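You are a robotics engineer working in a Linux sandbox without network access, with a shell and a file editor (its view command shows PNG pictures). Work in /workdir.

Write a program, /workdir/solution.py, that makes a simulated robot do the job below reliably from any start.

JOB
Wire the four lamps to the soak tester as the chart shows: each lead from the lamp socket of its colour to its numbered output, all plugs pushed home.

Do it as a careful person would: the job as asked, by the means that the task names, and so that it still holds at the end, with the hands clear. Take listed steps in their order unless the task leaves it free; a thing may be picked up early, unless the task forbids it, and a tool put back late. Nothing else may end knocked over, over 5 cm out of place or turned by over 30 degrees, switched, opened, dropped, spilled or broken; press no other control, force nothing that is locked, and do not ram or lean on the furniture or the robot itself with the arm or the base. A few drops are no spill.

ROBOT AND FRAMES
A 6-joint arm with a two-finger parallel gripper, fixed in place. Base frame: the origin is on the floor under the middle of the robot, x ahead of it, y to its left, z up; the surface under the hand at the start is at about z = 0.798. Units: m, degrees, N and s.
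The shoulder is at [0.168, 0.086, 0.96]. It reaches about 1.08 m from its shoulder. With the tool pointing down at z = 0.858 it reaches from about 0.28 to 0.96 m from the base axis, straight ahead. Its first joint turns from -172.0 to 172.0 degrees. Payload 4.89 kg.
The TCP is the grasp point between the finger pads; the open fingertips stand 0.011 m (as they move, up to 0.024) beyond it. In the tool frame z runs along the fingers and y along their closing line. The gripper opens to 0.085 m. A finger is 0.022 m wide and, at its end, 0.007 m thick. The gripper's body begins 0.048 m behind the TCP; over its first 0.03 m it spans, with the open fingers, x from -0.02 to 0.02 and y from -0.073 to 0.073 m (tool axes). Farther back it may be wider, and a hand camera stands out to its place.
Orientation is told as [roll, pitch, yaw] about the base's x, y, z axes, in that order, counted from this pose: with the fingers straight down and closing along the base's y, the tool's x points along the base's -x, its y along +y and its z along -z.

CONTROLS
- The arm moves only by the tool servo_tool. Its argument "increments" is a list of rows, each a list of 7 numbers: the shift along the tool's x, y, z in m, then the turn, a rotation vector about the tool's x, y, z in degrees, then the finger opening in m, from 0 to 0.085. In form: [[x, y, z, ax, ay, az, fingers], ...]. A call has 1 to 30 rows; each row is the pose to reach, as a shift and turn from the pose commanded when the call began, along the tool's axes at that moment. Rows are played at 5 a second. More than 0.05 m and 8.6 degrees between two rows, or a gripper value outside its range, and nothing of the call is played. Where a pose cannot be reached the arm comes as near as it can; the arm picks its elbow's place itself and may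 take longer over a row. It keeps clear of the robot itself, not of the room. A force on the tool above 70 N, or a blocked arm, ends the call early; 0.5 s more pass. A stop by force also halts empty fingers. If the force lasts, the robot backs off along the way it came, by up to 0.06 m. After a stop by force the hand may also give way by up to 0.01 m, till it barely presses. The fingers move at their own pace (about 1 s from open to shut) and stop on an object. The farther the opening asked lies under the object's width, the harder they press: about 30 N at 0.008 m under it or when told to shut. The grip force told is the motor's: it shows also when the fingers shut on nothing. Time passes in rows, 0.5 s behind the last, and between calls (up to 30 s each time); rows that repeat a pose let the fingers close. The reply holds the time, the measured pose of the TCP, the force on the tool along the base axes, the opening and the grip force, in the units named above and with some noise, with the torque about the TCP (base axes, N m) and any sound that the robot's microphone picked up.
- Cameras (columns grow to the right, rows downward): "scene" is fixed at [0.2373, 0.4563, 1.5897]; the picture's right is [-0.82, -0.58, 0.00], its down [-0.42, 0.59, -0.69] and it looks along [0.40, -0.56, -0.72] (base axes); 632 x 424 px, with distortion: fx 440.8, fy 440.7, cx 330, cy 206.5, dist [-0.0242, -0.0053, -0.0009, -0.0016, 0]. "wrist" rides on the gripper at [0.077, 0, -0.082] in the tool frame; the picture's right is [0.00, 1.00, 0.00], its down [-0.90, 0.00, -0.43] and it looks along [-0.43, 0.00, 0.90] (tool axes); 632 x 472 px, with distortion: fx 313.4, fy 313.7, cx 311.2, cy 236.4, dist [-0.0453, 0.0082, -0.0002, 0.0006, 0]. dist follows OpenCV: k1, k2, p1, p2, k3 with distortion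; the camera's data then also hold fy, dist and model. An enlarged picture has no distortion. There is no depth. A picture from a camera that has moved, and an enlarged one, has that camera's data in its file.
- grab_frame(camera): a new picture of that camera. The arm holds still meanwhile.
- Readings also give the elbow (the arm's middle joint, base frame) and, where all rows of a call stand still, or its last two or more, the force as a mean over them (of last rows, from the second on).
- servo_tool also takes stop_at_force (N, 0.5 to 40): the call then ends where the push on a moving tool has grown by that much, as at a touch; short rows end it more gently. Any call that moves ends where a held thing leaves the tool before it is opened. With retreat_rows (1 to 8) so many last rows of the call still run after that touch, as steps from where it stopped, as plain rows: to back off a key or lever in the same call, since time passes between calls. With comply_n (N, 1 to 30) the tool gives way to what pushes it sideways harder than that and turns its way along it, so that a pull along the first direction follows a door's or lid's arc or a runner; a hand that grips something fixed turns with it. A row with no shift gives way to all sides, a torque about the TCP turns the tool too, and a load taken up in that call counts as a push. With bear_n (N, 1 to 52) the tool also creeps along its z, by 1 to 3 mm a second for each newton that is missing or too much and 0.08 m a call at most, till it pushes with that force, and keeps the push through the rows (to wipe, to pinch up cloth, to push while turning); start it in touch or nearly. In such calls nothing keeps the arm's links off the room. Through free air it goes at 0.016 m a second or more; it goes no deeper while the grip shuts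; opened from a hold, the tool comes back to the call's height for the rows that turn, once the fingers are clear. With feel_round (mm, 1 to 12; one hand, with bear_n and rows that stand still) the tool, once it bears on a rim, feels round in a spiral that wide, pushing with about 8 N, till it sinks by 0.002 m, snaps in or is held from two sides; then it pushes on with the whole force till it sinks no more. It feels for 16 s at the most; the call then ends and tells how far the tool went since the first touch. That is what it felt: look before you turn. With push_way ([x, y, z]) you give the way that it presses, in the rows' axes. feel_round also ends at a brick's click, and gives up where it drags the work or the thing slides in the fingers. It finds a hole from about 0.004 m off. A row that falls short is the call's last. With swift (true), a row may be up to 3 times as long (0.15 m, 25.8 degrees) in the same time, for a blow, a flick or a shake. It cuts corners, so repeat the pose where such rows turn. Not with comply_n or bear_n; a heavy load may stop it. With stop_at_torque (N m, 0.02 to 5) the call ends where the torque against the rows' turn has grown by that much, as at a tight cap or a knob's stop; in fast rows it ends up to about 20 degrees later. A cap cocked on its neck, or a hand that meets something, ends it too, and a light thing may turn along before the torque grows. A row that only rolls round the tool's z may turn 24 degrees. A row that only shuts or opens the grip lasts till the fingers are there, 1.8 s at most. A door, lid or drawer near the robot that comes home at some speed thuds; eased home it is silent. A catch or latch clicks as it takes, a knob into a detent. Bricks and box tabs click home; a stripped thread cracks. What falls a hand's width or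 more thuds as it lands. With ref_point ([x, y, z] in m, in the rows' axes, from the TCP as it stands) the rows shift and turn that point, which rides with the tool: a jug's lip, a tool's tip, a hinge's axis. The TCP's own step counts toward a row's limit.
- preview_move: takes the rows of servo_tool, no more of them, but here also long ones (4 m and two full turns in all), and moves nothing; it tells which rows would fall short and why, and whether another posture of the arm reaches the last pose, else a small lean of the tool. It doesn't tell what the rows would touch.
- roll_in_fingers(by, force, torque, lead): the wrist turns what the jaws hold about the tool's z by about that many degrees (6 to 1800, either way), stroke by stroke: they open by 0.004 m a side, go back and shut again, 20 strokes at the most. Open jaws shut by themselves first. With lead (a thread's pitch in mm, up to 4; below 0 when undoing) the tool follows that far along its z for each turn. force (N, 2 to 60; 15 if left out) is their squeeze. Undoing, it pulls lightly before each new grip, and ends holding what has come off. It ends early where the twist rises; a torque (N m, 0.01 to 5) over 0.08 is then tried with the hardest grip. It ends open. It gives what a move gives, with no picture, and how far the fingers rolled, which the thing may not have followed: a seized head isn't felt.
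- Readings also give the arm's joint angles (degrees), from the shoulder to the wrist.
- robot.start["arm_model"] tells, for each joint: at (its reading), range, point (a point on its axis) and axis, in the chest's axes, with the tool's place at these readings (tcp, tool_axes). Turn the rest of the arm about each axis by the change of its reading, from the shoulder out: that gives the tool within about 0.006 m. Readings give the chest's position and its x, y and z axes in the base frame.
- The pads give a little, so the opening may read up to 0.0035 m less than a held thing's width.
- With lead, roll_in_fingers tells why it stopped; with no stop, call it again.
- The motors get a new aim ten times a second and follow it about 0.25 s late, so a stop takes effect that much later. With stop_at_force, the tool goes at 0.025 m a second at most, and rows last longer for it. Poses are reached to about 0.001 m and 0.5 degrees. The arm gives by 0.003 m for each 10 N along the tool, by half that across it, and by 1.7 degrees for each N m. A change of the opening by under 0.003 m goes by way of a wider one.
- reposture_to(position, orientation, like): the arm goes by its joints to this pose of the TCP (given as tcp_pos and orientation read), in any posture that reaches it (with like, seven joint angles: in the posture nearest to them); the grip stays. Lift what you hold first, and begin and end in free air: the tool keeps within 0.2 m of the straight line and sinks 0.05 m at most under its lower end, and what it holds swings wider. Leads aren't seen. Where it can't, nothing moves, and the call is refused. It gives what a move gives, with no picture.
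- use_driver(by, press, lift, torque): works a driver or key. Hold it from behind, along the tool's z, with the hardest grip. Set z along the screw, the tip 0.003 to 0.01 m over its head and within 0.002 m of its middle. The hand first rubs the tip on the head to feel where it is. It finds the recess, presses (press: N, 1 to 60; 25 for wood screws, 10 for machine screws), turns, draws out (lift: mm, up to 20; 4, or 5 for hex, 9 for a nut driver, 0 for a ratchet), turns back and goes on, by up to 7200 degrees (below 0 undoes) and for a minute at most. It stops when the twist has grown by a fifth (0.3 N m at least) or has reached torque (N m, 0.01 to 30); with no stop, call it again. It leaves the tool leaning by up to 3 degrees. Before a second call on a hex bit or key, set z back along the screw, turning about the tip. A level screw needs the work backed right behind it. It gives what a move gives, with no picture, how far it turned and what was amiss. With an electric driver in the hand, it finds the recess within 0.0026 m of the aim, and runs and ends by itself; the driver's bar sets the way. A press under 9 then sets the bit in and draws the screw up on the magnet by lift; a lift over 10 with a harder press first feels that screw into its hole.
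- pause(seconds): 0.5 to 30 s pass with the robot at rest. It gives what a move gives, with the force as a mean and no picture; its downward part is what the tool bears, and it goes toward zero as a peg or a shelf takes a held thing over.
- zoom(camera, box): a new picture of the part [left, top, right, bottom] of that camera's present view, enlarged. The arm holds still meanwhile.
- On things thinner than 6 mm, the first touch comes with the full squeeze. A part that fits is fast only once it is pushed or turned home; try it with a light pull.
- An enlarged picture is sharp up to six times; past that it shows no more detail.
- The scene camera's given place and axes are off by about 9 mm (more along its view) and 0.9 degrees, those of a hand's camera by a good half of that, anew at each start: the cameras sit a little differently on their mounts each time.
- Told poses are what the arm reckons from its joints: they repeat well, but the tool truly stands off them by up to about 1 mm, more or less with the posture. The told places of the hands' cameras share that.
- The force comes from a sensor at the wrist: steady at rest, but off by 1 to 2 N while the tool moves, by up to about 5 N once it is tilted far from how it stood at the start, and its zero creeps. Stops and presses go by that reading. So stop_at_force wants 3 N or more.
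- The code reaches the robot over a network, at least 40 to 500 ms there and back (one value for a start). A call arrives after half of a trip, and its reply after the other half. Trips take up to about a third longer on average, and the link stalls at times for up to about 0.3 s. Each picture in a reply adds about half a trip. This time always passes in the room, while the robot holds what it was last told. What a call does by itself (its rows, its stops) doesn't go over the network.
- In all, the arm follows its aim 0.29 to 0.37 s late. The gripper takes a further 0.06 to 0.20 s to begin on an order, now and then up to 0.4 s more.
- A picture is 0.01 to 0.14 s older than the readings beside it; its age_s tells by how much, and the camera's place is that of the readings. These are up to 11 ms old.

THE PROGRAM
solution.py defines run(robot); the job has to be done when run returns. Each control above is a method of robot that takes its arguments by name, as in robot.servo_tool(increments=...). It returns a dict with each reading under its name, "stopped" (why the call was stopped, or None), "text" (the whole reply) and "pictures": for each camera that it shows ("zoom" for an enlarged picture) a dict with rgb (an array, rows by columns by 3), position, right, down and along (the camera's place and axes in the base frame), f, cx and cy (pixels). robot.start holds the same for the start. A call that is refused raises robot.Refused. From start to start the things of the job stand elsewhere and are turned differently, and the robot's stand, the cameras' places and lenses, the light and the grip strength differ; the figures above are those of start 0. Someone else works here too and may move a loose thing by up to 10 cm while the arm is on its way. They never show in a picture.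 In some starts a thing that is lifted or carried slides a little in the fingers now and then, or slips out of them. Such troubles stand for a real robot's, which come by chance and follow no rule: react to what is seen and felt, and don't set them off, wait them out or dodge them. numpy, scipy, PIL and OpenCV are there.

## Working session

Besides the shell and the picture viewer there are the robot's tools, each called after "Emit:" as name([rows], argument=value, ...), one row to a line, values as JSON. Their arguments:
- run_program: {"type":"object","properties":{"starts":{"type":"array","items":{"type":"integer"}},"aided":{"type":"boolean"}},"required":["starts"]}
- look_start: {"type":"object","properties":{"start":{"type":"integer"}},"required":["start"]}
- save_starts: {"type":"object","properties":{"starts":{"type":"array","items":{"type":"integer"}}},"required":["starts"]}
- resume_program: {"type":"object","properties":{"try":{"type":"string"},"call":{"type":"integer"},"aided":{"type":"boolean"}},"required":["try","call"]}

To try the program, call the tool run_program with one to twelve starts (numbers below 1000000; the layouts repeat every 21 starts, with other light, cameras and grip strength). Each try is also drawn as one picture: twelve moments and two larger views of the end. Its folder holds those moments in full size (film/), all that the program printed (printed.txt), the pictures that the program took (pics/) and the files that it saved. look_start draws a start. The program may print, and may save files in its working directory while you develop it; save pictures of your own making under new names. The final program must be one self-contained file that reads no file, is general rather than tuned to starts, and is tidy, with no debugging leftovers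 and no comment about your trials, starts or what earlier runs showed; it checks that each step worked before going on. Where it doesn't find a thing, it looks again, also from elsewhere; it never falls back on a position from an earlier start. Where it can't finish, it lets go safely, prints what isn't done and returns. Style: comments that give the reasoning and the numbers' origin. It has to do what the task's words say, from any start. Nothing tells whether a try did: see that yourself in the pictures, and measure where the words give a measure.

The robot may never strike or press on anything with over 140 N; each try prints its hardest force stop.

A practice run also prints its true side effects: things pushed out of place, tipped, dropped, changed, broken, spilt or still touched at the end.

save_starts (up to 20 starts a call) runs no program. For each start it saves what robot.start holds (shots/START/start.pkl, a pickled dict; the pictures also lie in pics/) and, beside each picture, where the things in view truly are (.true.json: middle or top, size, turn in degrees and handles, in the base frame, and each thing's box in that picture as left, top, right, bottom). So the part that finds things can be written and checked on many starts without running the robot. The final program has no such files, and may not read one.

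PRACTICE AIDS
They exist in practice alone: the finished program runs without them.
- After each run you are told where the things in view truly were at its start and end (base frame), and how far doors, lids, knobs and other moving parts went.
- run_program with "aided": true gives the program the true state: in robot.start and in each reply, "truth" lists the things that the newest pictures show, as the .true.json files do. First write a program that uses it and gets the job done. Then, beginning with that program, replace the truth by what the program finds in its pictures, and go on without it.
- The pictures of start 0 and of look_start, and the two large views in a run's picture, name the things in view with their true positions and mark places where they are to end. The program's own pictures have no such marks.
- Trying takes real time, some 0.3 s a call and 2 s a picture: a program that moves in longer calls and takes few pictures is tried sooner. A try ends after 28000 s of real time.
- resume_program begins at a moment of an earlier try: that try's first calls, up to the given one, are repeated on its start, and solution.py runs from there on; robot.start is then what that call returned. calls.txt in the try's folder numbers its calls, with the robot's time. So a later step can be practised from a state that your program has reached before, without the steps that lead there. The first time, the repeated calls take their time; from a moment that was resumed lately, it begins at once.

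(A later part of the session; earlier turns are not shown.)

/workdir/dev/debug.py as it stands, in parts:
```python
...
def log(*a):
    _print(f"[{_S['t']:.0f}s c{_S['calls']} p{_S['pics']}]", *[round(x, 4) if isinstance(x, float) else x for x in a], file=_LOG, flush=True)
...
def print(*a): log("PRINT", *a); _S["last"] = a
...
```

Emit:
run_program(starts=[0,1,2,3,4,5,6,7,8,9,11,12], aided=true)

```text
start 0: the program ran to its end; ended at 381 s after 173 calls; force stops 0; side effects: sk blue lead0 a is still touched; picture: runs/024_start0/film.png
truly, at the start (base frame, m): orange test lead middle [0.624, 0.036, 0.743]; orange plug middle [0.477, 0.023, 0.747], turned -79.0 degrees; orange plug middle [0.77, 0.027, 0.747], turned -95.0 degrees; blue test lead middle [0.605, -0.558, 0.743]; blue plug middle [0.458, -0.551, 0.747], turned -93.0 degrees; orange test lead middle [0.532, 0.064, 0.743]; orange plug middle [0.388, 0.059, 0.747], turned -87.0 degrees; orange plug middle [0.676, 0.067, 0.747], turned -89.0 degrees; blue test lead middle [0.663, -0.628, 0.743]; blue plug middle [0.52, -0.609, 0.747], turned -97.0 degrees; blue plug middle [0.806, -0.644, 0.747], turned -95.0 degrees; orange test lead middle [0.54, 0.122, 0.743]; orange plug middle [0.394, 0.115, 0.747], turned -88.0 degrees; orange plug middle [0.687, 0.127, 0.747], turned -88.0 degrees; blue test lead middle [0.571, -0.627, 0.745]; blue plug middle [0.426, -0.644, 0.747], turned -88.0 degrees
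truly, at the end (base frame, m): orange test lead middle [0.624, 0.036, 0.743]; orange plug middle [0.477, 0.023, 0.747], turned -79.0 degrees; orange plug middle [0.77, 0.027, 0.747], turned -95.0 degrees; blue test lead middle [0.668, -0.291, 0.882]; blue plug middle [0.673, -0.227, 0.919], turned -159.0 degrees; blue plug middle [0.628, -0.279, 0.766], turned 175.0 degrees; orange test lead middle [0.532, 0.064, 0.743]; orange plug middle [0.388, 0.059, 0.747], turned -87.0 degrees; orange plug middle [0.676, 0.067, 0.747], turned -89.0 degrees; blue test lead middle [0.663, -0.628, 0.743]; blue plug middle [0.52, -0.611, 0.748], turned -96.0 degrees; blue plug middle [0.806, -0.645, 0.748], turned -97.0 degrees; orange test lead middle [0.54, 0.122, 0.743]; orange plug middle [0.394, 0.115, 0.747], turned -88.0 degrees; orange plug middle [0.687, 0.127, 0.747], turned -88.0 degrees; blue test lead middle [0.571, -0.627, 0.745]
Not done: lamp D, blue lead, to output 6.

start 1: the program crashed; ended at 32 s after 24 calls; force stops 0; side effects: none; picture: runs/024_start1/film.png
truly, at the start (base frame, m): orange test lead middle [0.6, 0.188, 0.743]; orange plug middle [0.453, 0.196, 0.747], turned -93.0 degrees; orange plug middle [0.746, 0.179, 0.747], turned -93.0 degrees; blue test lead middle [0.58, -0.406, 0.743]; blue plug middle [0.434, -0.402, 0.747], turned -91.0 degrees; blue plug middle [0.727, -0.408, 0.747], turned -91.0 degrees; orange test lead middle [0.716, 0.26, 0.743]; orange plug middle [0.573, 0.251, 0.747], turned -88.0 degrees; orange plug middle [0.859, 0.271, 0.747], turned -87.0 degrees; blue test lead middle [0.713, -0.445, 0.743]; blue plug middle [0.57, -0.443, 0.748], turned -93.0 degrees; blue plug middle [0.857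, -0.436, 0.748], turned -84.0 degrees; orange test lead middle [0.624, 0.305, 0.744]; orange plug middle [0.49, 0.365, 0.747], turned -114.0 degrees; orange plug middle [0.755, 0.238, 0.748], turned -118.0 degrees; blue test lead middle [0.637, -0.472, 0.743]
truly, at the end (base frame, m): orange test lead middle [0.6, 0.188, 0.743]; orange plug middle [0.453, 0.196, 0.747], turned -93.0 degrees; blue test lead middle [0.58, -0.406, 0.743]; blue plug middle [0.727, -0.408, 0.747], turned -91.0 degrees; orange plug middle [0.573, 0.251, 0.747], turned -88.0 degrees; blue test lead middle [0.713, -0.445, 0.743]; blue plug middle [0.57, -0.443, 0.748], turned -93.0 degrees; blue plug middle [0.857, -0.436, 0.748], turned -84.0 degrees; blue test lead middle [0.637, -0.472, 0.743]; blue plug middle [0.491, -0.486, 0.747], turned -84.0 degrees; blue plug middle [0.783, -0.456, 0.747], turned -84.0 degrees; blue test lead middle [0.716, -0.523, 0.743]; blue plug middle [0.572, -0.524, 0.747], turned -89.0 degrees; blue plug middle [0.86, -0.52, 0.747], turned -89.0 degrees; supply carton middle [0.985, -0.61, 0.77], turned -96.0 degrees

Traceback (most recent call last):
  File "solution.py", line 1886, in run
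    try: _run(_Robot(robot))
         ~~~~^^^^^^^^^^^^^^^
  File "solution.py", line 1755, in run
    job.work()
    ~~~~~~~~^^
  File "solution.py", line 1818, in work
    self.fetch(12)
    ~~~~~~~~~~^^^^
  File "solution.py", line 1418, in fetch
    if not (self.fetch_from_table(socket)
            ~~~~~~~~~~~~~~~~~~~~~^^^^^^^^
  File "solution.py", line 1334, in fetch_from_table
    self.pick(grip, socket)
    ~~~~~~~~~^^^^^^^^^^^^^^
  File "solution.py", line 1871, in outer
    out = inner(self, *a, **k)
  File "solution.py", line 1287, in pick
    if not self.take(grip):
           ~~~~~~~~~^^^^^^
  File "solution.py", line 1871, in outer
    out = inner(self, *a, **k)
  File "solution.py", line 1298, in take
    raise Trouble("the fingers landed on something")
<run_path>.Trouble: the fingers landed on something

start 2: the program ran to its end; ended at 254 s after 129 calls; force stops 0; side effects: sk blue lead0 a is still touched; picture: runs/024_start2/film.png
truly, at the start (base frame, m): orange test lead middle [0.526, 0.175, 0.743]; orange plug middle [0.379, 0.182, 0.747], turned -92.0 degrees; orange plug middle [0.673, 0.173, 0.747], turned -90.0 degrees; blue test lead middle [0.634, -0.42, 0.743]; orange test lead middle [0.602, 0.204, 0.743]; orange plug middle [0.462, 0.236, 0.747], turned -103.0 degrees; orange plug middle [0.742, 0.172, 0.747], turned -105.0 degrees; blue test lead middle [0.625, -0.472, 0.743]; blue plug middle [0.483, -0.457, 0.747], turned -96.0 degrees; blue plug middle [0.768, -0.486, 0.747], turned -96.0 degrees; orange test lead middle [0.532, 0.253, 0.743]; orange plug middle [0.386, 0.239, 0.747], turned -85.0 degrees; orange plug middle [0.678, 0.265, 0.747], turned -85.0 degrees; blue test lead middle [0.553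, -0.484, 0.743]; blue plug middle [0.406, -0.471, 0.747], turned -95.0 degrees; blue plug middle [0.699, -0.494, 0.747], turned -94.0 degrees
truly, at the end (base frame, m): orange test lead middle [0.526, 0.175, 0.743]; orange plug middle [0.379, 0.182, 0.747], turned -92.0 degrees; orange plug middle [0.673, 0.173, 0.747], turned -90.0 degrees; blue test lead middle [0.614, -0.175, 0.893]; blue plug middle [0.675, -0.139, 0.924], turned -159.0 degrees; blue plug middle [0.499, -0.169, 0.817], turned 98.0 degrees; orange test lead middle [0.602, 0.204, 0.743]; orange plug middle [0.462, 0.236, 0.747], turned -103.0 degrees; orange plug middle [0.742, 0.172, 0.747], turned -105.0 degrees; blue test lead middle [0.624, -0.476, 0.743]; blue plug middle [0.481, -0.46, 0.748], turned -98.0 degrees; blue plug middle [0.767, -0.488, 0.748], turned -94.0 degrees; orange test lead middle [0.532, 0.253, 0.743]; orange plug middle [0.386, 0.239, 0.747], turned -85.0 degrees; orange plug middle [0.678, 0.265, 0.747], turned -85.0 degrees; blue test lead middle [0.553, -0.484, 0.743]
Not done: lamp D, blue lead, to output 6.

start 3: the program ran to its end; ended at 348 s after 163 calls; force stops 0; side effects: sk blue lead1 a is still touched; picture: runs/024_start3/film.png
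truly, at the start (base frame, m): orange test lead middle [0.499, 0.125, 0.743]; orange plug middle [0.352, 0.119, 0.747], turned -88.0 degrees; orange plug middle [0.645, 0.129, 0.747], turned -88.0 degrees; blue test lead middle [0.509, -0.45, 0.743]; blue plug middle [0.362, -0.452, 0.747], turned -89.0 degrees; blue plug middle [0.656, -0.447, 0.747], turned -89.0 degrees; orange test lead middle [0.517, 0.182, 0.743]; orange plug middle [0.374, 0.192, 0.747], turned -93.0 degrees; orange plug middle [0.661, 0.175, 0.747], turned -93.0 degrees; blue test lead middle [0.507, -0.501, 0.743]; blue plug middle [0.363, -0.5, 0.747], turned -90.0 degrees; blue plug middle [0.651, -0.5, 0.747], turned -90.0 degrees; orange test lead middle [0.567, 0.256, 0.743]; orange plug middle [0.43, 0.307, 0.747], turned -109.0 degrees; orange plug middle [0.706, 0.214, 0.747], turned -101.0 degrees; blue test lead middle [0.487, -0.549, 0.743]
truly, at the end (base frame, m): orange test lead middle [0.499, 0.125, 0.743]; orange plug middle [0.352, 0.119, 0.747], turned -88.0 degrees; orange plug middle [0.645, 0.129, 0.747], turned -88.0 degrees; blue test lead middle [0.509, -0.45, 0.743]; blue plug middle [0.362, -0.453, 0.748], turned -89.0 degrees; blue plug middle [0.656, -0.448, 0.748], turned -89.0 degrees; orange test lead middle [0.517, 0.182, 0.743]; orange plug middle [0.374, 0.192, 0.747], turned -93.0 degrees; orange plug middle [0.661, 0.175, 0.747], turned -93.0 degrees; blue test lead middle [0.593, -0.228, 0.884]; blue plug middle [0.625, -0.19, 0.922], turned -161.0 degrees; blue plug middle [0.487, -0.233, 0.815], turned -107.0 degrees; orange plug middle [0.43, 0.307, 0.747], turned -109.0 degrees; orange plug middle [0.706, 0.214, 0.747], turned -101.0 degrees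; blue test lead middle [0.486, -0.553, 0.743]; blue plug middle [0.339, -0.552, 0.748], turned -93.0 degrees
Not done: lamp D, blue lead, to output 6.

start 4: the program ran to its end; ended at 401 s after 173 calls; force stops 0; side effects: sk blue lead1 a is still touched; picture: runs/024_start4/film.png
truly, at the start (base frame, m): orange test lead middle [0.49, 0.128, 0.743]; orange plug middle [0.343, 0.128, 0.747], turned -89.0 degrees; orange plug middle [0.637, 0.13, 0.747], turned -87.0 degrees; blue test lead middle [0.578, -0.465, 0.743]; blue plug middle [0.432, -0.478, 0.747], turned -85.0 degrees; blue plug middle [0.725, -0.451, 0.747], turned -85.0 degrees; orange test lead middle [0.606, 0.139, 0.743]; orange plug middle [0.463, 0.151, 0.747], turned -94.0 degrees; orange plug middle [0.749, 0.127, 0.747], turned -95.0 degrees; blue test lead middle [0.495, -0.488, 0.743]; blue plug middle [0.352, -0.496, 0.747], turned -86.0 degrees; blue plug middle [0.639, -0.478, 0.747], turned -86.0 degrees; orange test lead middle [0.551, 0.193, 0.743]; orange plug middle [0.405, 0.213, 0.747], turned -98.0 degrees; orange plug middle [0.696, 0.172, 0.747], turned -98.0 degrees; blue test lead middle [0.55, -0.555, 0.743]
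truly, at the end (base frame, m): orange test lead middle [0.49, 0.128, 0.743]; orange plug middle [0.343, 0.128, 0.747], turned -89.0 degrees; orange plug middle [0.637, 0.13, 0.747], turned -87.0 degrees; blue test lead middle [0.579, -0.467, 0.743]; blue plug middle [0.433, -0.479, 0.748], turned -87.0 degrees; blue plug middle [0.725, -0.452, 0.748], turned -85.0 degrees; orange test lead middle [0.606, 0.139, 0.743]; orange plug middle [0.463, 0.151, 0.747], turned -94.0 degrees; blue test lead middle [0.615, -0.192, 0.886]; blue plug middle [0.624, -0.129, 0.922], turned -158.0 degrees; blue plug middle [0.591, -0.189, 0.767], turned 165.0 degrees; orange test lead middle [0.551, 0.193, 0.743]; orange plug middle [0.405, 0.213, 0.747], turned -98.0 degrees; orange plug middle [0.696, 0.172, 0.747], turned -98.0 degrees; blue test lead middle [0.547, -0.561, 0.743]; blue plug middle [0.4, -0.557, 0.747], turned -95.0 degrees
Not done: lamp D, blue lead, to output 6.

start 5: the program ran to its end; ended at 341 s after 162 calls; force stops 0; side effects: sk blue lead0 a is still touched; picture: runs/024_start5/film.png
truly, at the start (base frame, m): orange test lead middle [0.658, 0.092, 0.743]; orange plug middle [0.511, 0.086, 0.747], turned -88.0 degrees; orange plug middle [0.804, 0.096, 0.747], turned -88.0 degrees; blue test lead middle [0.64, -0.514, 0.743]; blue plug middle [0.494, -0.51, 0.747], turned -91.0 degrees; blue plug middle [0.787, -0.517, 0.747], turned -91.0 degrees; orange test lead middle [0.724, 0.127, 0.743]; orange plug middle [0.581, 0.132, 0.747], turned -92.0 degrees; orange plug middle [0.868, 0.122, 0.747], turned -92.0 degrees; blue test lead middle [0.657, -0.551, 0.743]; blue plug middle [0.513, -0.55, 0.747], turned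 -90.0 degrees; blue plug middle [0.801, -0.55, 0.747], turned -90.0 degrees; orange test lead middle [0.696, 0.178, 0.743]; orange plug middle [0.549, 0.167, 0.747], turned -86.0 degrees; orange plug middle [0.842, 0.188, 0.747], turned -86.0 degrees; blue test lead middle [0.733, -0.626, 0.743]
truly, at the end (base frame, m): orange test lead middle [0.658, 0.092, 0.743]; orange plug middle [0.511, 0.086, 0.747], turned -88.0 degrees; blue test lead middle [0.749, -0.215, 0.873]; blue plug middle [0.775, -0.179, 0.921], turned -158.0 degrees; blue plug middle [0.673, -0.208, 0.763], turned 169.0 degrees; orange test lead middle [0.724, 0.127, 0.743]; orange plug middle [0.868, 0.122, 0.747], turned -92.0 degrees; blue test lead middle [0.655, -0.556, 0.743]; blue plug middle [0.512, -0.552, 0.748], turned -96.0 degrees; blue plug middle [0.799, -0.551, 0.748], turned -88.0 degrees; orange test lead middle [0.696, 0.178, 0.743]; orange plug middle [0.549, 0.167, 0.747], turned -86.0 degrees; orange plug middle [0.842, 0.188, 0.747], turned -86.0 degrees; blue test lead middle [0.733, -0.626, 0.743]; blue plug middle [0.586, -0.622, 0.747], turned -91.0 degrees; blue plug middle [0.879, -0.629, 0.747], turned -91.0 degrees
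Not done: lamp D, blue lead, to output 6.

start 6: the program ran to its end; ended at 300 s after 144 calls; force stops 0; side effects: sk blue lead0 a is still touched; picture: runs/024_start6/film.png
truly, at the start (base frame, m): orange test lead middle [0.665, 0.234, 0.743]; orange plug middle [0.518, 0.23, 0.747], turned -89.0 degrees; orange plug middle [0.812, 0.237, 0.747], turned -89.0 degrees; blue test lead middle [0.676, -0.365, 0.743]; blue plug middle [0.53, -0.365, 0.747], turned -90.0 degrees; blue plug middle [0.823, -0.363, 0.747], turned -90.0 degrees; orange test lead middle [0.757, 0.269, 0.743]; orange plug middle [0.617, 0.3, 0.747], turned -102.0 degrees; orange plug middle [0.897, 0.238, 0.747], turned -103.0 degrees; blue test lead middle [0.692, -0.401, 0.743]; blue plug middle [0.548, -0.403, 0.747], turned -89.0 degrees; blue plug middle [0.836, -0.397, 0.747], turned -89.0 degrees; orange test lead middle [0.662, 0.312, 0.743]; orange plug middle [0.516, 0.319, 0.747], turned -93.0 degrees; orange plug middle [0.809, 0.303, 0.747], turned -93.0 degrees; blue test lead middle [0.742, -0.466, 0.743]
truly, at the end (base frame, m): orange test lead middle [0.665, 0.234, 0.743]; orange plug middle [0.518, 0.23, 0.747], turned -89.0 degrees; orange plug middle [0.812, 0.237, 0.747], turned -89.0 degrees; blue test lead middle [0.753, -0.057, 0.884]; blue plug middle [0.774, -0.029, 0.924], turned -158.0 degrees; blue plug middle [0.652, -0.038, 0.813], turned -109.0 degrees; orange test lead middle [0.757, 0.269, 0.743]; orange plug middle [0.617, 0.3, 0.747], turned -102.0 degrees; orange plug middle [0.897, 0.238, 0.747], turned -103.0 degrees; blue test lead middle [0.689, -0.407, 0.743]; blue plug middle [0.546, -0.406, 0.748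], turned -95.0 degrees; blue plug middle [0.833, -0.399, 0.748], turned -87.0 degrees; orange test lead middle [0.662, 0.312, 0.743]; orange plug middle [0.516, 0.319, 0.747], turned -93.0 degrees; orange plug middle [0.809, 0.303, 0.747], turned -93.0 degrees; blue test lead middle [0.742, -0.466, 0.743]
Not done: lamp D, blue lead, to output 6.

start 7: the program ran to its end; ended at 316 s after 163 calls; force stops 0; side effects: sk blue lead0 a is still touched; picture: runs/024_start7/film.png
truly, at the start (base frame, m): orange test lead middle [0.618, 0.202, 0.743]; orange plug middle [0.473, 0.179, 0.747], turned -81.0 degrees; orange plug middle [0.763, 0.228, 0.747], turned -80.0 degrees; blue test lead middle [0.647, -0.418, 0.743]; blue plug middle [0.501, -0.404, 0.747], turned -95.0 degrees; blue plug middle [0.793, -0.431, 0.747], turned -95.0 degrees; orange test lead middle [0.662, 0.203, 0.744]; orange plug middle [0.525, 0.246, 0.747], turned -110.0 degrees; orange plug middle [0.803, 0.173, 0.747], turned -100.0 degrees; blue test lead middle [0.555, -0.44, 0.743]; blue plug middle [0.411, -0.44, 0.747], turned -89.0 degrees; blue plug middle [0.698, -0.437, 0.747], turned -89.0 degrees; orange test lead middle [0.53, 0.226, 0.743]; orange plug middle [0.392, 0.177, 0.747], turned -71.0 degrees; orange plug middle [0.669, 0.275, 0.747], turned -71.0 degrees; blue test lead middle [0.538, -0.502, 0.743]
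truly, at the end (base frame, m): orange test lead middle [0.618, 0.202, 0.743]; orange plug middle [0.473, 0.179, 0.747], turned -81.0 degrees; orange plug middle [0.763, 0.228, 0.747], turned -80.0 degrees; blue test lead middle [0.635, -0.18, 0.877]; blue plug middle [0.672, -0.138, 0.92], turned -159.0 degrees; blue plug middle [0.52, -0.183, 0.814], turned -100.0 degrees; orange test lead middle [0.662, 0.203, 0.744]; orange plug middle [0.525, 0.246, 0.747], turned -110.0 degrees; orange plug middle [0.803, 0.173, 0.747], turned -100.0 degrees; blue test lead middle [0.556, -0.446, 0.743]; blue plug middle [0.7, -0.439, 0.748], turned -85.0 degrees; orange test lead middle [0.53, 0.226, 0.743]; orange plug middle [0.392, 0.177, 0.747], turned -71.0 degrees; orange plug middle [0.669, 0.275, 0.747], turned -71.0 degrees; blue test lead middle [0.538, -0.503, 0.743]; blue plug middle [0.685, -0.504, 0.748], turned -89.0 degrees
Not done: lamp D, blue lead, to output 6.

start 8: the program ran to its end; ended at 318 s after 155 calls; force stops 0; side effects: sk blue lead1 a is still touched; picture: runs/024_start8/film.png
truly, at the start (base frame, m): orange test lead middle [0.641, 0.111, 0.743]; orange plug middle [0.494, 0.104, 0.747], turned -88.0 degrees; orange plug middle [0.787, 0.117, 0.747], turned -89.0 degrees; blue test lead middle [0.679, -0.491, 0.743]; blue plug middle [0.533, -0.499, 0.747], turned -87.0 degrees; blue plug middle [0.826, -0.483, 0.747], turned -87.0 degrees; orange test lead middle [0.564, 0.113, 0.745]; orange plug middle [0.422, 0.13, 0.747], turned -93.0 degrees; orange plug middle [0.698, 0.066, 0.747], turned -114.0 degrees; blue test lead middle [0.604, -0.547, 0.743]; blue plug middle [0.463, -0.551, 0.747],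 turned -77.0 degrees; blue plug middle [0.736, -0.595, 0.747], turned -121.0 degrees; orange test lead middle [0.658, 0.204, 0.743]; orange plug middle [0.516, 0.17, 0.747], turned -82.0 degrees; orange plug middle [0.8, 0.243, 0.747], turned -76.0 degrees; blue test lead middle [0.538, -0.589, 0.743]
truly, at the end (base frame, m): orange test lead middle [0.641, 0.111, 0.743]; orange plug middle [0.494, 0.104, 0.747], turned -88.0 degrees; orange plug middle [0.787, 0.117, 0.747], turned -89.0 degrees; blue test lead middle [0.679, -0.493, 0.743]; blue plug middle [0.533, -0.501, 0.747], turned -89.0 degrees; blue plug middle [0.826, -0.484, 0.748], turned -87.0 degrees; orange test lead middle [0.564, 0.113, 0.745]; orange plug middle [0.422, 0.13, 0.747], turned -93.0 degrees; orange plug middle [0.698, 0.066, 0.747], turned -114.0 degrees; blue test lead middle [0.638, -0.211, 0.886]; blue plug middle [0.674, -0.18, 0.923], turned -140.0 degrees; blue plug middle [0.542, -0.176, 0.816], turned -169.0 degrees; orange test lead middle [0.658, 0.204, 0.743]; orange plug middle [0.516, 0.17, 0.747], turned -82.0 degrees; orange plug middle [0.8, 0.243, 0.747], turned -76.0 degrees; blue test lead middle [0.536, -0.593, 0.743]
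Not done: lamp D, blue lead, to output 6.

start 9: the program ran to its end; ended at 374 s after 162 calls; force stops 0; side effects: sk blue lead0 a is still touched; picture: runs/024_start9/film.png
truly, at the start (base frame, m): orange test lead middle [0.558, -0.279, 0.743]; orange plug middle [0.455, -0.175, 0.747], turned -136.0 degrees; orange plug middle [0.66, -0.385, 0.747], turned -136.0 degrees; blue test lead middle [0.133, -0.709, 0.743]; blue plug middle [0.026, -0.609, 0.747], turned -133.0 degrees; blue plug middle [0.241, -0.809, 0.747], turned -133.0 degrees; orange test lead middle [0.589, -0.254, 0.743]; orange plug middle [0.491, -0.149, 0.747], turned -137.0 degrees; orange plug middle [0.689, -0.358, 0.747], turned -137.0 degrees; blue test lead middle [0.179, -0.797, 0.743]; blue plug middle [0.082, -0.69, 0.747], turned -137.0 degrees; blue plug middle [0.277, -0.902, 0.747], turned -137.0 degrees; orange test lead middle [0.708, -0.315, 0.743]; orange plug middle [0.613, -0.202, 0.747], turned -140.0 degrees; orange plug middle [0.801, -0.428, 0.747], turned -140.0 degrees; blue test lead middle [0.105, -0.795, 0.743]
truly, at the end (base frame, m): orange test lead middle [0.558, -0.279, 0.743]; orange plug middle [0.455, -0.175, 0.747], turned -136.0 degrees; orange plug middle [0.66, -0.385, 0.747], turned -136.0 degrees; blue test lead middle [0.347, -0.603, 0.891]; blue plug middle [0.414, -0.609, 0.923], turned 156.0 degrees; blue plug middle [0.273, -0.522, 0.817], turned 68.0 degrees; orange test lead middle [0.589, -0.254, 0.743]; orange plug middle [0.491, -0.149, 0.747], turned -137.0 degrees; orange plug middle [0.689, -0.358, 0.747], turned -137.0 degrees; blue test lead middle [0.175, -0.797, 0.743]; blue plug middle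 [0.08, -0.69, 0.748], turned -141.0 degrees; blue plug middle [0.275, -0.901, 0.748], turned -136.0 degrees; orange test lead middle [0.708, -0.315, 0.743]; orange plug middle [0.613, -0.202, 0.747], turned -140.0 degrees; orange plug middle [0.801, -0.428, 0.747], turned -140.0 degrees; blue test lead middle [0.105, -0.795, 0.743]
Not done: lamp D, blue lead, to output 6.

start 11: the program ran to its end; ended at 419 s after 173 calls; force stops 0; side effects: sk blue lead2 b is still touched; picture: runs/024_start11/film.png
truly, at the start (base frame, m): orange test lead middle [0.608, 0.073, 0.743]; orange plug middle [0.461, 0.075, 0.747], turned -91.0 degrees; orange plug middle [0.755, 0.07, 0.747], turned -91.0 degrees; blue test lead middle [0.711, -0.487, 0.743]; blue plug middle [0.565, -0.492, 0.747], turned -88.0 degrees; blue plug middle [0.858, -0.48, 0.747], turned -88.0 degrees; orange test lead middle [0.736, 0.146, 0.743]; orange plug middle [0.593, 0.141, 0.747], turned -87.0 degrees; orange plug middle [0.88, 0.155, 0.747], turned -85.0 degrees; blue test lead middle [0.687, -0.558, 0.745]; blue plug middle [0.546, -0.536, 0.747], turned -102.0 degrees; blue plug middle [0.831, -0.56, 0.747], turned -91.0 degrees; orange test lead middle [0.693, 0.214, 0.744]; orange plug middle [0.548, 0.187, 0.747], turned -82.0 degrees; orange plug middle [0.838, 0.237, 0.747], turned -82.0 degrees; blue test lead middle [0.641, -0.551, 0.743]
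truly, at the end (base frame, m): orange test lead middle [0.608, 0.073, 0.743]; orange plug middle [0.461, 0.075, 0.747], turned -91.0 degrees; orange plug middle [0.755, 0.07, 0.747], turned -91.0 degrees; blue test lead middle [0.711, -0.486, 0.743]; blue plug middle [0.564, -0.49, 0.748], turned -88.0 degrees; blue plug middle [0.858, -0.481, 0.748], turned -88.0 degrees; orange test lead middle [0.736, 0.146, 0.743]; orange plug middle [0.593, 0.141, 0.747], turned -87.0 degrees; orange plug middle [0.88, 0.155, 0.747], turned -85.0 degrees; blue test lead middle [0.683, -0.541, 0.746]; blue plug middle [0.825, -0.564, 0.748], turned -99.0 degrees; orange test lead middle [0.693, 0.214, 0.744]; orange plug middle [0.548, 0.187, 0.747], turned -82.0 degrees; orange plug middle [0.838, 0.237, 0.747], turned -82.0 degrees; blue test lead middle [0.692, -0.22, 0.885]; blue plug middle [0.589, -0.213, 0.803], turned 38.0 degrees
Not done: lamp D, blue lead, to output 6.

start 12: the program ran to its end; ended at 320 s after 162 calls; force stops 0; side effects: sk blue lead0 a is still touched; picture: runs/024_start12/film.png
truly, at the start (base frame, m): orange test lead middle [0.634, 0.15, 0.743]; orange plug middle [0.489, 0.126, 0.747], turned -81.0 degrees; orange plug middle [0.779, 0.173, 0.747], turned -81.0 degrees; blue test lead middle [0.654, -0.458, 0.743]; blue plug middle [0.509, -0.444, 0.747], turned -100.0 degrees; blue plug middle [0.8, -0.465, 0.747], turned -95.0 degrees; orange test lead middle [0.53, 0.163, 0.743]; orange plug middle [0.387, 0.147, 0.747], turned -83.0 degrees; orange plug middle [0.673, 0.181, 0.747], turned -83.0 degrees; blue test lead middle [0.534, -0.486, 0.743]; blue plug middle [0.392, -0.467, 0.748], turned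 -99.0 degrees; blue plug middle [0.677, -0.503, 0.748], turned -97.0 degrees; orange test lead middle [0.537, 0.228, 0.743]; orange plug middle [0.391, 0.217, 0.747], turned -86.0 degrees; orange plug middle [0.684, 0.237, 0.747], turned -86.0 degrees; blue test lead middle [0.613, -0.534, 0.743]
truly, at the end (base frame, m): orange test lead middle [0.634, 0.15, 0.743]; orange plug middle [0.489, 0.126, 0.747], turned -81.0 degrees; orange plug middle [0.779, 0.173, 0.747], turned -81.0 degrees; blue test lead middle [0.633, -0.239, 0.884]; blue plug middle [0.674, -0.189, 0.922], turned -157.0 degrees; blue plug middle [0.523, -0.246, 0.815], turned -136.0 degrees; orange test lead middle [0.53, 0.163, 0.743]; orange plug middle [0.387, 0.147, 0.747], turned -83.0 degrees; orange plug middle [0.673, 0.181, 0.747], turned -83.0 degrees; blue test lead middle [0.535, -0.497, 0.743]; blue plug middle [0.395, -0.468, 0.748], turned -104.0 degrees; blue plug middle [0.679, -0.509, 0.748], turned -90.0 degrees; orange test lead middle [0.537, 0.228, 0.743]; orange plug middle [0.391, 0.217, 0.747], turned -86.0 degrees; orange plug middle [0.684, 0.237, 0.747], turned -86.0 degrees; blue test lead middle [0.613, -0.534, 0.743]
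Not done: lamp D, blue lead, to output 6.
```

```bash
cd /workdir; cat > tmp/v3.py <<'E'
import re,glob,sys,numpy as np,collections
T=collections.defaultdict(list)
for f in sorted(glob.glob(f'/workdir/runs/{sys.argv[1]}_*/log.txt')):
    for l in open(f):
        m=re.search(r'p(\d+)\] RESULT (\d+) (\(.*\)) (\S+) (\[.*)',l)
        if m:
            ly=float(m.group(4)); cs=[(np.array(a.split(),float),int(y),int(t)) for a,y,t in re.findall(r'c=\[([^\]]*)\] yaw=(\d+) tilt=(\d+)',m.group(5))]
            cs=[c for c in cs if c[0][0]<0.06]
            T[m.group(3)].append(f"{m.group(2)}:"+(' '.join(f"({c[0]*1e3:.0f},{(c[1]-ly)*1e3:.0f},{c[2]*1e3:.0f},y{(y+90)%180-90})" for c,y,t in cs) or '?'))
for k in sorted(T): print(k,' '.join(sorted(T[k],key=lambda s:int(s.split(':')[0]))))
E
python3 tmp/v3.py 024; grep -h "HANG" runs/024_start[045]/log.txt | cut -c1-90 | sort -k5,5 | head -40; grep -h "film" runs/024_start[0349]/log.txt | cut -c1-150; grep -hE "TROUBLE|NOWAY|NOTCLEAR" runs/024*/log.txt; tail -8 runs/024_start1/log.txt | cut -c1-250
```

```text
('H', -0.135, (0.243, 0.248, 0.25)) 8:(-111,-11,19,y-14) 8:(-127,-14,19,y-16) 8:(-42,-64,-35,y15) 9:? 9:(-104,-19,19,y-35) 9:(-93,-28,20,y-39) 11:(-105,-31,19,y-41) 11:(-81,-24,21,y-12) 12:(-106,-17,19,y-21) 12:(-90,-6,19,y31) 12:(-119,-18,19,y-15)
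('H', -0.135, (0.25, 0.262, 0.265)) 11:(-94,-23,19,y-37) 11:(-58,-21,19,y-28) 11:(-77,-24,20,y19) 11:(-61,-18,19,y-60) 11:(-100,-20,19,y-40) 12:? 12:(-114,-14,19,y-19) 12:(-92,-13,19,y-27) 12:(-111,-14,19,y-28) 12:(-72,-4,19,y-16) 15:?
('H', -0.16, (0.243, 0.248, 0.25)) 8:(-109,-11,18,y-30) 8:(-120,-12,19,y-26) 8:(-103,-11,19,y-3) 8:(-131,-15,19,y-11) 11:? 11:(-124,-22,19,y-27) 11:(-105,-31,19,y-33) 12:(-118,-9,19,y-13) 12:(-123,-14,19,y-17) 12:(-114,-16,20,y-15) 12:(-105,-7,19,y-18)
('H', -0.16, (0.25, 0.262, 0.265)) 11:(-105,-21,19,y-48) 11:(-88,-21,19,y-15) 11:(-120,-24,19,y-29) 12:(-111,-5,19,y-31) 12:(-91,-8,19,y-6) 14:? 14:? 14:(-103,-1,20,y-25) 15:(-104,-21,19,y-32) 15:(-120,-18,19,y-30) 15:(-89,-20,19,y-40)
('P', -0.135, (0.243, 0.248, 0.25)) 11:? 11:(-115,-36,19,y-25) 12:(-119,-13,19,y-9) 12:(-115,-10,19,y-18) 12:(-102,-17,20,y-19) 12:(-105,-16,19,y-17)
('P', -0.135, (0.25, 0.262, 0.265)) 11:(-86,-33,18,y-31) 11:(-112,-14,19,y-35) 12:(-116,-9,19,y-27) 12:(-90,-21,19,y-20) 14:(-111,-8,19,y-13) 14:? 15:? 15:(-105,-22,19,y-35) 15:?
('P', -0.16, (0.243, 0.248, 0.25)) 8:(-124,-18,19,y-14) 11:? 11:(-115,-33,19,y-27) 11:(-126,-24,19,y-32) 12:(-120,-13,19,y-11) 12:(-97,-26,18,y-15) 12:(-116,-3,20,y-15) 12:(-53,-68,-35,y12) 12:(-130,2,19,y-15)
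('P', -0.16, (0.25, 0.262, 0.265)) 11:(-108,-28,19,y-29) 11:(-114,-29,19,y-31) 12:? 12:(-116,-11,19,y-16) 14:(-76,-33,18,y-20) 14:(-126,-12,19,y-20) 14:(-78,-33,19,y-19) 14:(-129,10,19,y-18)
('S', -0.135, (0.243, 0.248, 0.25)) 9:(27,-67,-38,y-87) 11:? 11:(-99,-51,-37,y-10) 11:(45,-94,-37,y83) 11:(-61,-65,11,y11) 11:(-46,-61,7,y-15) 12:(-95,-28,19,y-16) 12:(-37,-38,8,y41) 12:(-76,-21,21,y-67) 12:(-36,-39,9,y-67) 12:(-104,1,19,y-27)
('S', -0.135, (0.25, 0.262, 0.265)) 11:(-14,-60,-32,y-83) 11:(35,-95,-37,y87) 11:(29,-74,-37,y88) 11:(27,-64,-37,y86) 12:? 12:(-113,-34,19,y-14) 12:(-67,-69,-37,y-2) 15:? 15:? 15:? 15:(-74,-55,-37,y-25)
('S', -0.16, (0.243, 0.248, 0.25)) 8:? 8:(-115,4,19,y-21) 8:(-100,-27,20,y-21) 9:(-9,-61,-23,y49) 9:(-97,-63,9,y-18) 9:(0,-59,-23,y56) 11:(-108,-63,9,y-19) 11:(-28,-56,-33,y-30) 12:(-106,-39,19,y-14) 12:(-87,-22,19,y-82) 12:(-121,7,19,y-27)
('S', -0.16, (0.25, 0.262, 0.265)) 11:(30,-86,-36,y85) 11:(26,-69,-39,y-88) 11:(29,-67,-37,y89) 11:(28,-82,-37,y89) 11:(44,-84,-37,y85) 12:? 12:(-116,8,19,y-26) 12:(-67,-68,-37,y-3) 12:(-113,17,19,y-37) 12:(-83,-34,19,y-39) 14:(-96,-38,19,y-21)
[109s c68 p23] HANG H [-0.063 -0.023 -0.216] [-0.058 -0.007 -0.21 ]
[121s c68 p23] HANG H [-0.045 -0.023 -0.21 ] [-0.057 -0.008 -0.21 ]
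[136s c79 p25] HANG H [-0.043 -0.013 -0.218] [-0.058 -0.007 -0.21 ]
[141s c79 p25] HANG H [-0.046 -0.012 -0.219] [-0.058  0.007 -0.21 ]
[150s c79 p25] HANG H [-0.051 -0.018 -0.214] [-0.057  0.008 -0.21 ]
[162s c90 p27] HANG H [-0.038 -0.009 -0.21 ] [-0.057 -0.008 -0.21 ]
[168s c90 p27] HANG H [-0.042 -0.017 -0.216] [-0.058 -0.007 -0.21 ]
[188s c101 p29] HANG H [-0.04  -0.003 -0.21 ] [-0.057  0.008 -0.21 ]
[195s c101 p29] HANG H [-0.039 -0.006 -0.21 ] [-0.057  0.008 -0.21 ]
[222s c112 p31] HANG H [-0.038 -0.011 -0.21 ] [-0.057 -0.008 -0.21 ]
[54s c30 p9] HANG H [-0.052 -0.038 -0.212] [-0.058 -0.007 -0.21 ]
[88s c49 p16] HANG H [-0.056 -0.024 -0.215] [-0.058  0.007 -0.21 ]
[179s c90 p27] HANG P [-0.046  0.01  -0.21 ] [-0.058 -0.007 -0.21 ]
[209s c101 p29] HANG P [-0.042  0.021 -0.21 ] [-0.058  0.007 -0.21 ]
[216s c112 p31] HANG P [-0.036  0.02  -0.21 ] [-0.058 -0.007 -0.21 ]
[241s c112 p31] HANG P [-0.047  0.025 -0.216] [-0.057  0.008 -0.21 ]
[246s c123 p33] HANG P [-0.029  0.027 -0.21 ] [-0.058  0.007 -0.21 ]
[251s c123 p33] HANG P [-0.029  0.022 -0.21 ] [-0.058  0.007 -0.21 ]
[273s c123 p33] HANG P [-0.056  0.025 -0.21 ] [-0.057  0.008 -0.21 ]
[275s c134 p35] HANG P [-0.036  0.018 -0.21 ] [-0.057 -0.008 -0.21 ]
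[281s c134 p35] HANG P [-0.032  0.014 -0.21 ] [-0.058 -0.007 -0.21 ]
[310s c145 p37] HANG P [-0.032  0.014 -0.21 ] [-0.057 -0.008 -0.21 ]
[340s c156 p39] HANG P [-0.031  0.015 -0.21 ] [-0.057 -0.008 -0.21 ]
[114s c68 p23] HANG S [-0.057 -0.008 -0.21 ] [-0.057 -0.008 -0.21 ]
[302s c134 p35] HANG S [-0.058 -0.007 -0.21 ] [-0.058 -0.007 -0.21 ]
[302s c145 p37] HANG S [-0.018 -0.048 -0.222] [-0.058 -0.007 -0.21 ]
[328s c156 p39] HANG S [-0.058  0.007 -0.21 ] [-0.058  0.007 -0.21 ]
[331s c145 p37] HANG S [-0.016 -0.052 -0.218] [-0.058 -0.007 -0.21 ]
[360s c156 p39] HANG S [-0.057 -0.008 -0.21 ] [-0.057 -0.008 -0.21 ]
[368s c167 p41] HANG S [-0.058  0.007 -0.21 ] [-0.058  0.007 -0.21 ]
[387s c167 p41] HANG S [-0.057  0.008 -0.21 ] [-0.057  0.008 -0.21 ]
[49s c30 p9] HANG S [-0.057  0.008 -0.21 ] [-0.057  0.008 -0.21 ]
[52s c30 p9] HANG S [-0.058  0.007 -0.21 ] [-0.058  0.007 -0.21 ]
[80s c49 p16] HANG S [-0.057  0.008 -0.21 ] [-0.057  0.008 -0.21 ]
[83s c49 p16] HANG S [-0.057  0.008 -0.21 ] [-0.057  0.008 -0.21 ]
[56s c33 p10] film 0 ['TRUE c=[-0.104  0.174  0.242] yaw=113 tilt=29', 'TRUE c=[-0.124  0.131  0.036] yaw=52 tilt=3']
[58s c35 p11] film 1 ['TRUE c=[-0.041  0.167  0.222] yaw=113 tilt=29', 'TRUE c=[-0.049  0.116  0.017] yaw=56 tilt=7']
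[60s c37 p12] film 2 ['TRUE c=[0.015 0.159 0.184] yaw=113 tilt=28', 'TRUE c=[ 0.012  0.117 -0.022] yaw=57 tilt=8']
[63s c39 p13] film 3 ['TRUE c=[0.057 0.154 0.13 ] yaw=112 tilt=23', 'TRUE c=[-0.009  0.119 -0.023] yaw=51 tilt=13']
[65s c41 p14] film 4 ['TRUE c=[0.079 0.151 0.065] yaw=110 tilt=4', 'TRUE c=[-0.009  0.119 -0.023] yaw=51 tilt=14']
[87s c52 p17] film 0 ['TRUE c=[-0.08   0.053  0.242] yaw=114 tilt=30', 'TRUE c=[-0.099  0.013  0.037] yaw=57 tilt=4']
[89s c54 p18] film 1 ['TRUE c=[-0.014  0.044  0.228] yaw=114 tilt=30', 'TRUE c=[-0.043  0.011  0.023] yaw=55 tilt=4']
[92s c56 p19] film 2 ['TRUE c=[0.048 0.035 0.196] yaw=113 tilt=28', 'TRUE c=[-0.041  0.024  0.018] yaw=41 tilt=20']
[94s c58 p20] film 3 ['TRUE c=[0.092 0.029 0.141] yaw=112 tilt=23', 'TRUE c=[-0.017 -0.001 -0.028] yaw=52 tilt=43']
[96s c60 p21] film 4 ['TRUE c=[0.078 0.031 0.065] yaw=110 tilt=4', 'TRUE c=[-0.014  0.    -0.032] yaw=98 tilt=62']
[56s c34 p10] film 0 ['TRUE c=[-0.099 -0.162  0.243] yaw=359 tilt=32', 'TRUE c=[-0.157 -0.18   0.036] yaw=43 tilt=3']
[58s c36 p11] film 1 ['TRUE c=[-0.035 -0.155  0.225] yaw=359 tilt=32', 'TRUE c=[-0.146 -0.18   0.032] yaw=42 tilt=17']
[60s c38 p12] film 2 ['TRUE c=[ 0.027 -0.15   0.191] yaw=358 tilt=30', 'TRUE c=[-0.137 -0.179  0.028] yaw=33 tilt=42']
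[63s c40 p13] film 3 ['TRUE c=[ 0.071 -0.148  0.135] yaw=50 tilt=25', 'TRUE c=[-0.127 -0.184  0.023] yaw=23 tilt=58']
[66s c42 p14] film 4 ['TRUE c=[ 0.079 -0.151  0.063] yaw=109 tilt=0', 'TRUE c=[-0.077 -0.214  0.018] yaw=164 tilt=90']
[89s c53 p17] film 0 ['TRUE c=[-0.104 -0.052  0.246] yaw=359 tilt=32', 'TRUE c=[-0.157 -0.061  0.036] yaw=35 tilt=3']
[92s c55 p18] film 1 ['TRUE c=[-0.041 -0.045  0.221] yaw=359 tilt=32', 'TRUE c=[-0.15  -0.066  0.031] yaw=32 tilt=22']
[94s c57 p19] film 2 ['TRUE c=[ 0.015 -0.038  0.184] yaw=358 tilt=30', 'TRUE c=[-0.138 -0.064  0.023] yaw=14 tilt=58']
[96s c59 p20] film 3 ['TRUE c=[ 0.058 -0.033  0.129] yaw=51 tilt=25', 'TRUE c=[-0.138 -0.067  0.023] yaw=18 tilt=59']
[99s c61 p21] film 4 ['TRUE c=[ 0.079 -0.031  0.064] yaw=109 tilt=0', 'TRUE c=[-0.097 -0.087  0.018] yaw=296 tilt=90']
[58s c33 p10] film 0 ['TRUE c=[-0.109 -0.142  0.245] yaw=52 tilt=32', 'TRUE c=[-0.158 -0.176  0.038] yaw=26 tilt=3']
[61s c35 p11] film 1 ['TRUE c=[-0.042 -0.138  0.228] yaw=52 tilt=32', 'TRUE c=[-0.132 -0.177  0.033] yaw=25 tilt=13']
[63s c37 p12] film 2 ['TRUE c=[ 0.022 -0.137  0.194] yaw=52 tilt=30', 'TRUE c=[-0.121 -0.178  0.029] yaw=16 tilt=42']
[66s c39 p13] film 3 ['TRUE c=[ 0.069 -0.141  0.138] yaw=83 tilt=25', 'TRUE c=[-0.117 -0.181  0.024] yaw=10 tilt=58']
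[68s c41 p14] film 4 ['TRUE c=[ 0.079 -0.15   0.065] yaw=113 tilt=0', 'TRUE c=[-0.135 -0.2    0.024] yaw=11 tilt=58']
[92s c52 p17] film 0 ['TRUE c=[-0.103  0.084  0.248] yaw=45 tilt=32', 'TRUE c=[-0.156  0.064  0.04 ] yaw=11 tilt=3']
[95s c54 p18] film 1 ['TRUE c=[-0.041  0.07   0.223] yaw=45 tilt=32', 'TRUE c=[-0.145  0.058  0.032] yaw=8 tilt=21']
[97s c56 p19] film 2 ['TRUE c=[0.017 0.056 0.186] yaw=45 tilt=30', 'TRUE c=[-0.135  0.055  0.026] yaw=355 tilt=52']
[100s c58 p20] film 3 ['TRUE c=[0.058 0.042 0.132] yaw=81 tilt=25', 'TRUE c=[-0.134  0.053  0.024] yaw=351 tilt=59']
[102s c60 p21] film 4 ['TRUE c=[0.079 0.03  0.066] yaw=113 tilt=0', 'TRUE c=[-0.105  0.028  0.019] yaw=330 tilt=90']
[60s c33 p10] film 0 ['TRUE c=[-0.079 -0.187  0.243] yaw=116 tilt=32', 'TRUE c=[-0.1   -0.229  0.037] yaw=48 tilt=3']
[62s c35 p11] film 1 ['TRUE c=[-0.013 -0.197  0.23 ] yaw=116 tilt=32', 'TRUE c=[-0.046 -0.245  0.024] yaw=46 tilt=2']
[65s c37 p12] film 2 ['TRUE c=[ 0.048 -0.205  0.197] yaw=115 tilt=30', 'TRUE c=[ 0.023 -0.238 -0.01 ] yaw=48 tilt=3']
[67s c39 p13] film 3 ['TRUE c=[ 0.093 -0.211  0.142] yaw=114 tilt=25', 'TRUE c=[ 0.032 -0.249 -0.028] yaw=51 tilt=43']
[70s c41 p14] film 4 ['TRUE c=[ 0.08  -0.21   0.066] yaw=111 tilt=1', 'TRUE c=[-0.075 -0.236 -0.036] yaw=14 tilt=85']
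[94s c52 p17] film 0 ['TRUE c=[-0.119 -0.011  0.252] yaw=114 tilt=32', 'TRUE c=[-0.139 -0.054  0.042] yaw=51 tilt=3']
[97s c54 p18] film 1 ['TRUE c=[-0.047 -0.008  0.232] yaw=114 tilt=32', 'TRUE c=[-0.102 -0.057  0.033] yaw=51 tilt=17']
[100s c56 p19] film 2 ['TRUE c=[ 0.021 -0.01   0.197] yaw=113 tilt=30', 'TRUE c=[-0.091 -0.057  0.026] yaw=36 tilt=51']
[102s c58 p20] film 3 ['TRUE c=[ 0.073 -0.015  0.142] yaw=113 tilt=25', 'TRUE c=[-0.112 -0.054  0.024] yaw=10 tilt=59']
[105s c60 p21] film 4 ['TRUE c=[ 0.08  -0.03   0.066] yaw=112 tilt=1', 'TRUE c=[-0.104 -0.06   0.019] yaw=342 tilt=90']
[143s c85 p26] NOWAY 11 ('P', -0.135, (0.25, 0.262, 0.265))
[226s c118 p32] NOWAY 12 ('P', -0.16, (0.25, 0.262, 0.265))
[226s c118 p32] NOWAY 11 ('P', -0.16, (0.243, 0.248, 0.25))
[226s c118 p32] NOWAY 14 ('P', -0.135, (0.25, 0.262, 0.265))
[226s c118 p32] NOWAY 11 ('P', -0.135, (0.243, 0.248, 0.25))
[133s c75 p24] NOWAY 9 ('P', -0.135, (0.243, 0.248, 0.25))
[289s c140 p36] NOWAY 9 ('P', -0.135, (0.243, 0.248, 0.25))
[66s c45 p15] NOWAY 11 ('P', -0.16, (0.243, 0.248, 0.25))
[93s c56 p17] NOWAY 9 ('P', -0.135, (0.243, 0.248, 0.25))
[289s c152 p38] NOWAY 11 ('P', -0.16, (0.25, 0.262, 0.265))
[64s c45 p15] NOWAY 11 ('P', -0.16, (0.25, 0.262, 0.265))
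[318s c140 p36] NOWAY 9 ('P', -0.135, (0.243, 0.248, 0.25))
[15s c13 p5] CAL [0.64447, -0.10962, 0.79469, 0.17819] [-0.00326, -0.00056, -0.00071, -0.42073, -0.12483, 0.11338] [1.0302791595458984, 1.0108652114868164, 0.9590225219726562]
[18s c16 p6] CHART {10: 0, 8: 1, 9: 2, 12: 3, 11: 4, 14: 5, 15: 6, 13: 7} [ 0.222  0.115 -0.056] -5.1027
[22s c19 p7] table [('Plug(c=[-0.213 -0.292 -0.049] pin=[-1.     0.016  0.   ] s=0.00)', 1.0), ('Plug(c=[ 0.082 -0.298 -0.049] pin=[ 1.   -0.02  0.  ] s=0.00)', 0.0), ('Plug(c=[ 0.212 -0.326 -0.049] pin=[0.995 0.096 0.   ] s=0.00)', 0.0), ('Plug(c=[-
[22s c19 p7] > pick Grip(c=[ 0.082 -0.298 -0.049] pin=[ 1.   -0.02  0.  ] cost=0.0 held=[-3.129  0.    22.501] 40) 12
[28s c22 p8] pick sees Plug(c=[ 0.083 -0.297 -0.049] pin=[ 1.    -0.023  0.   ] s=1.00) ['TRUE c=[ 0.082 -0.299 -0.048] yaw=179 tilt=90']
[28s c22 p8] > take Grip(c=[ 0.083 -0.297 -0.049] pin=[ 1.    -0.023  0.   ] cost=0.0 held=[-3.129  0.    22.501] 40)
[32s c24 p8] STOP stopped in row 7: the arm was blocked (forearm on something outside); the commanded pose is now the measured one
[32s c24 p8] END real 67
```

```bash
cd /workdir; grep -h "STOP" runs/02[34]*/log.txt runs/019*/log.txt | sed -E 's/^\[[^]]*\] //; s/row [0-9]+/row/; s/[0-9.]+ N/N/' | cut -c1-130 | sort | uniq -c | sort -rn; grep "blocked" runs/02[34]*/log.txt runs/019*/log.txt | cut -c1-150 | head -40; tail -5 runs/024_start1/calls.txt | cut -c1-400
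```

```text
     70 STOP stopped in row: the force on the tool changed by as much as was asked; the commanded pose now lies on the row's line, as far 
     19 STOP stopped in row: the force on the tool passed its limit at N (the readings are from after the stop); the commanded pose is now
      7 STOP stopped in row: the held thing left the tool; the commanded pose is now the measured one
      2 STOP stopped in row: the arm was blocked (forearm on something outside); the commanded pose is now the measured one
      1 STOP stopped in row: the arm was blocked; the commanded pose is now the measured one
runs/023_start16/log.txt:[1417s c792 p117] STOP stopped in row 6: the arm was blocked; the commanded pose is now the measured one
runs/023_start16/log.txt:[1437s c804 p119] STOP stopped in row 5: the arm was blocked (forearm on something outside); the commanded pose is now the me
runs/024_start1/log.txt:[32s c24 p8] STOP stopped in row 7: the arm was blocked (forearm on something outside); the commanded pose is now the measured
20 23.6 s preview_move
21 28.2 s servo_tool
22 28.4 s zoom
23 30.0 s servo_tool
24 32.1 s servo_tool
```

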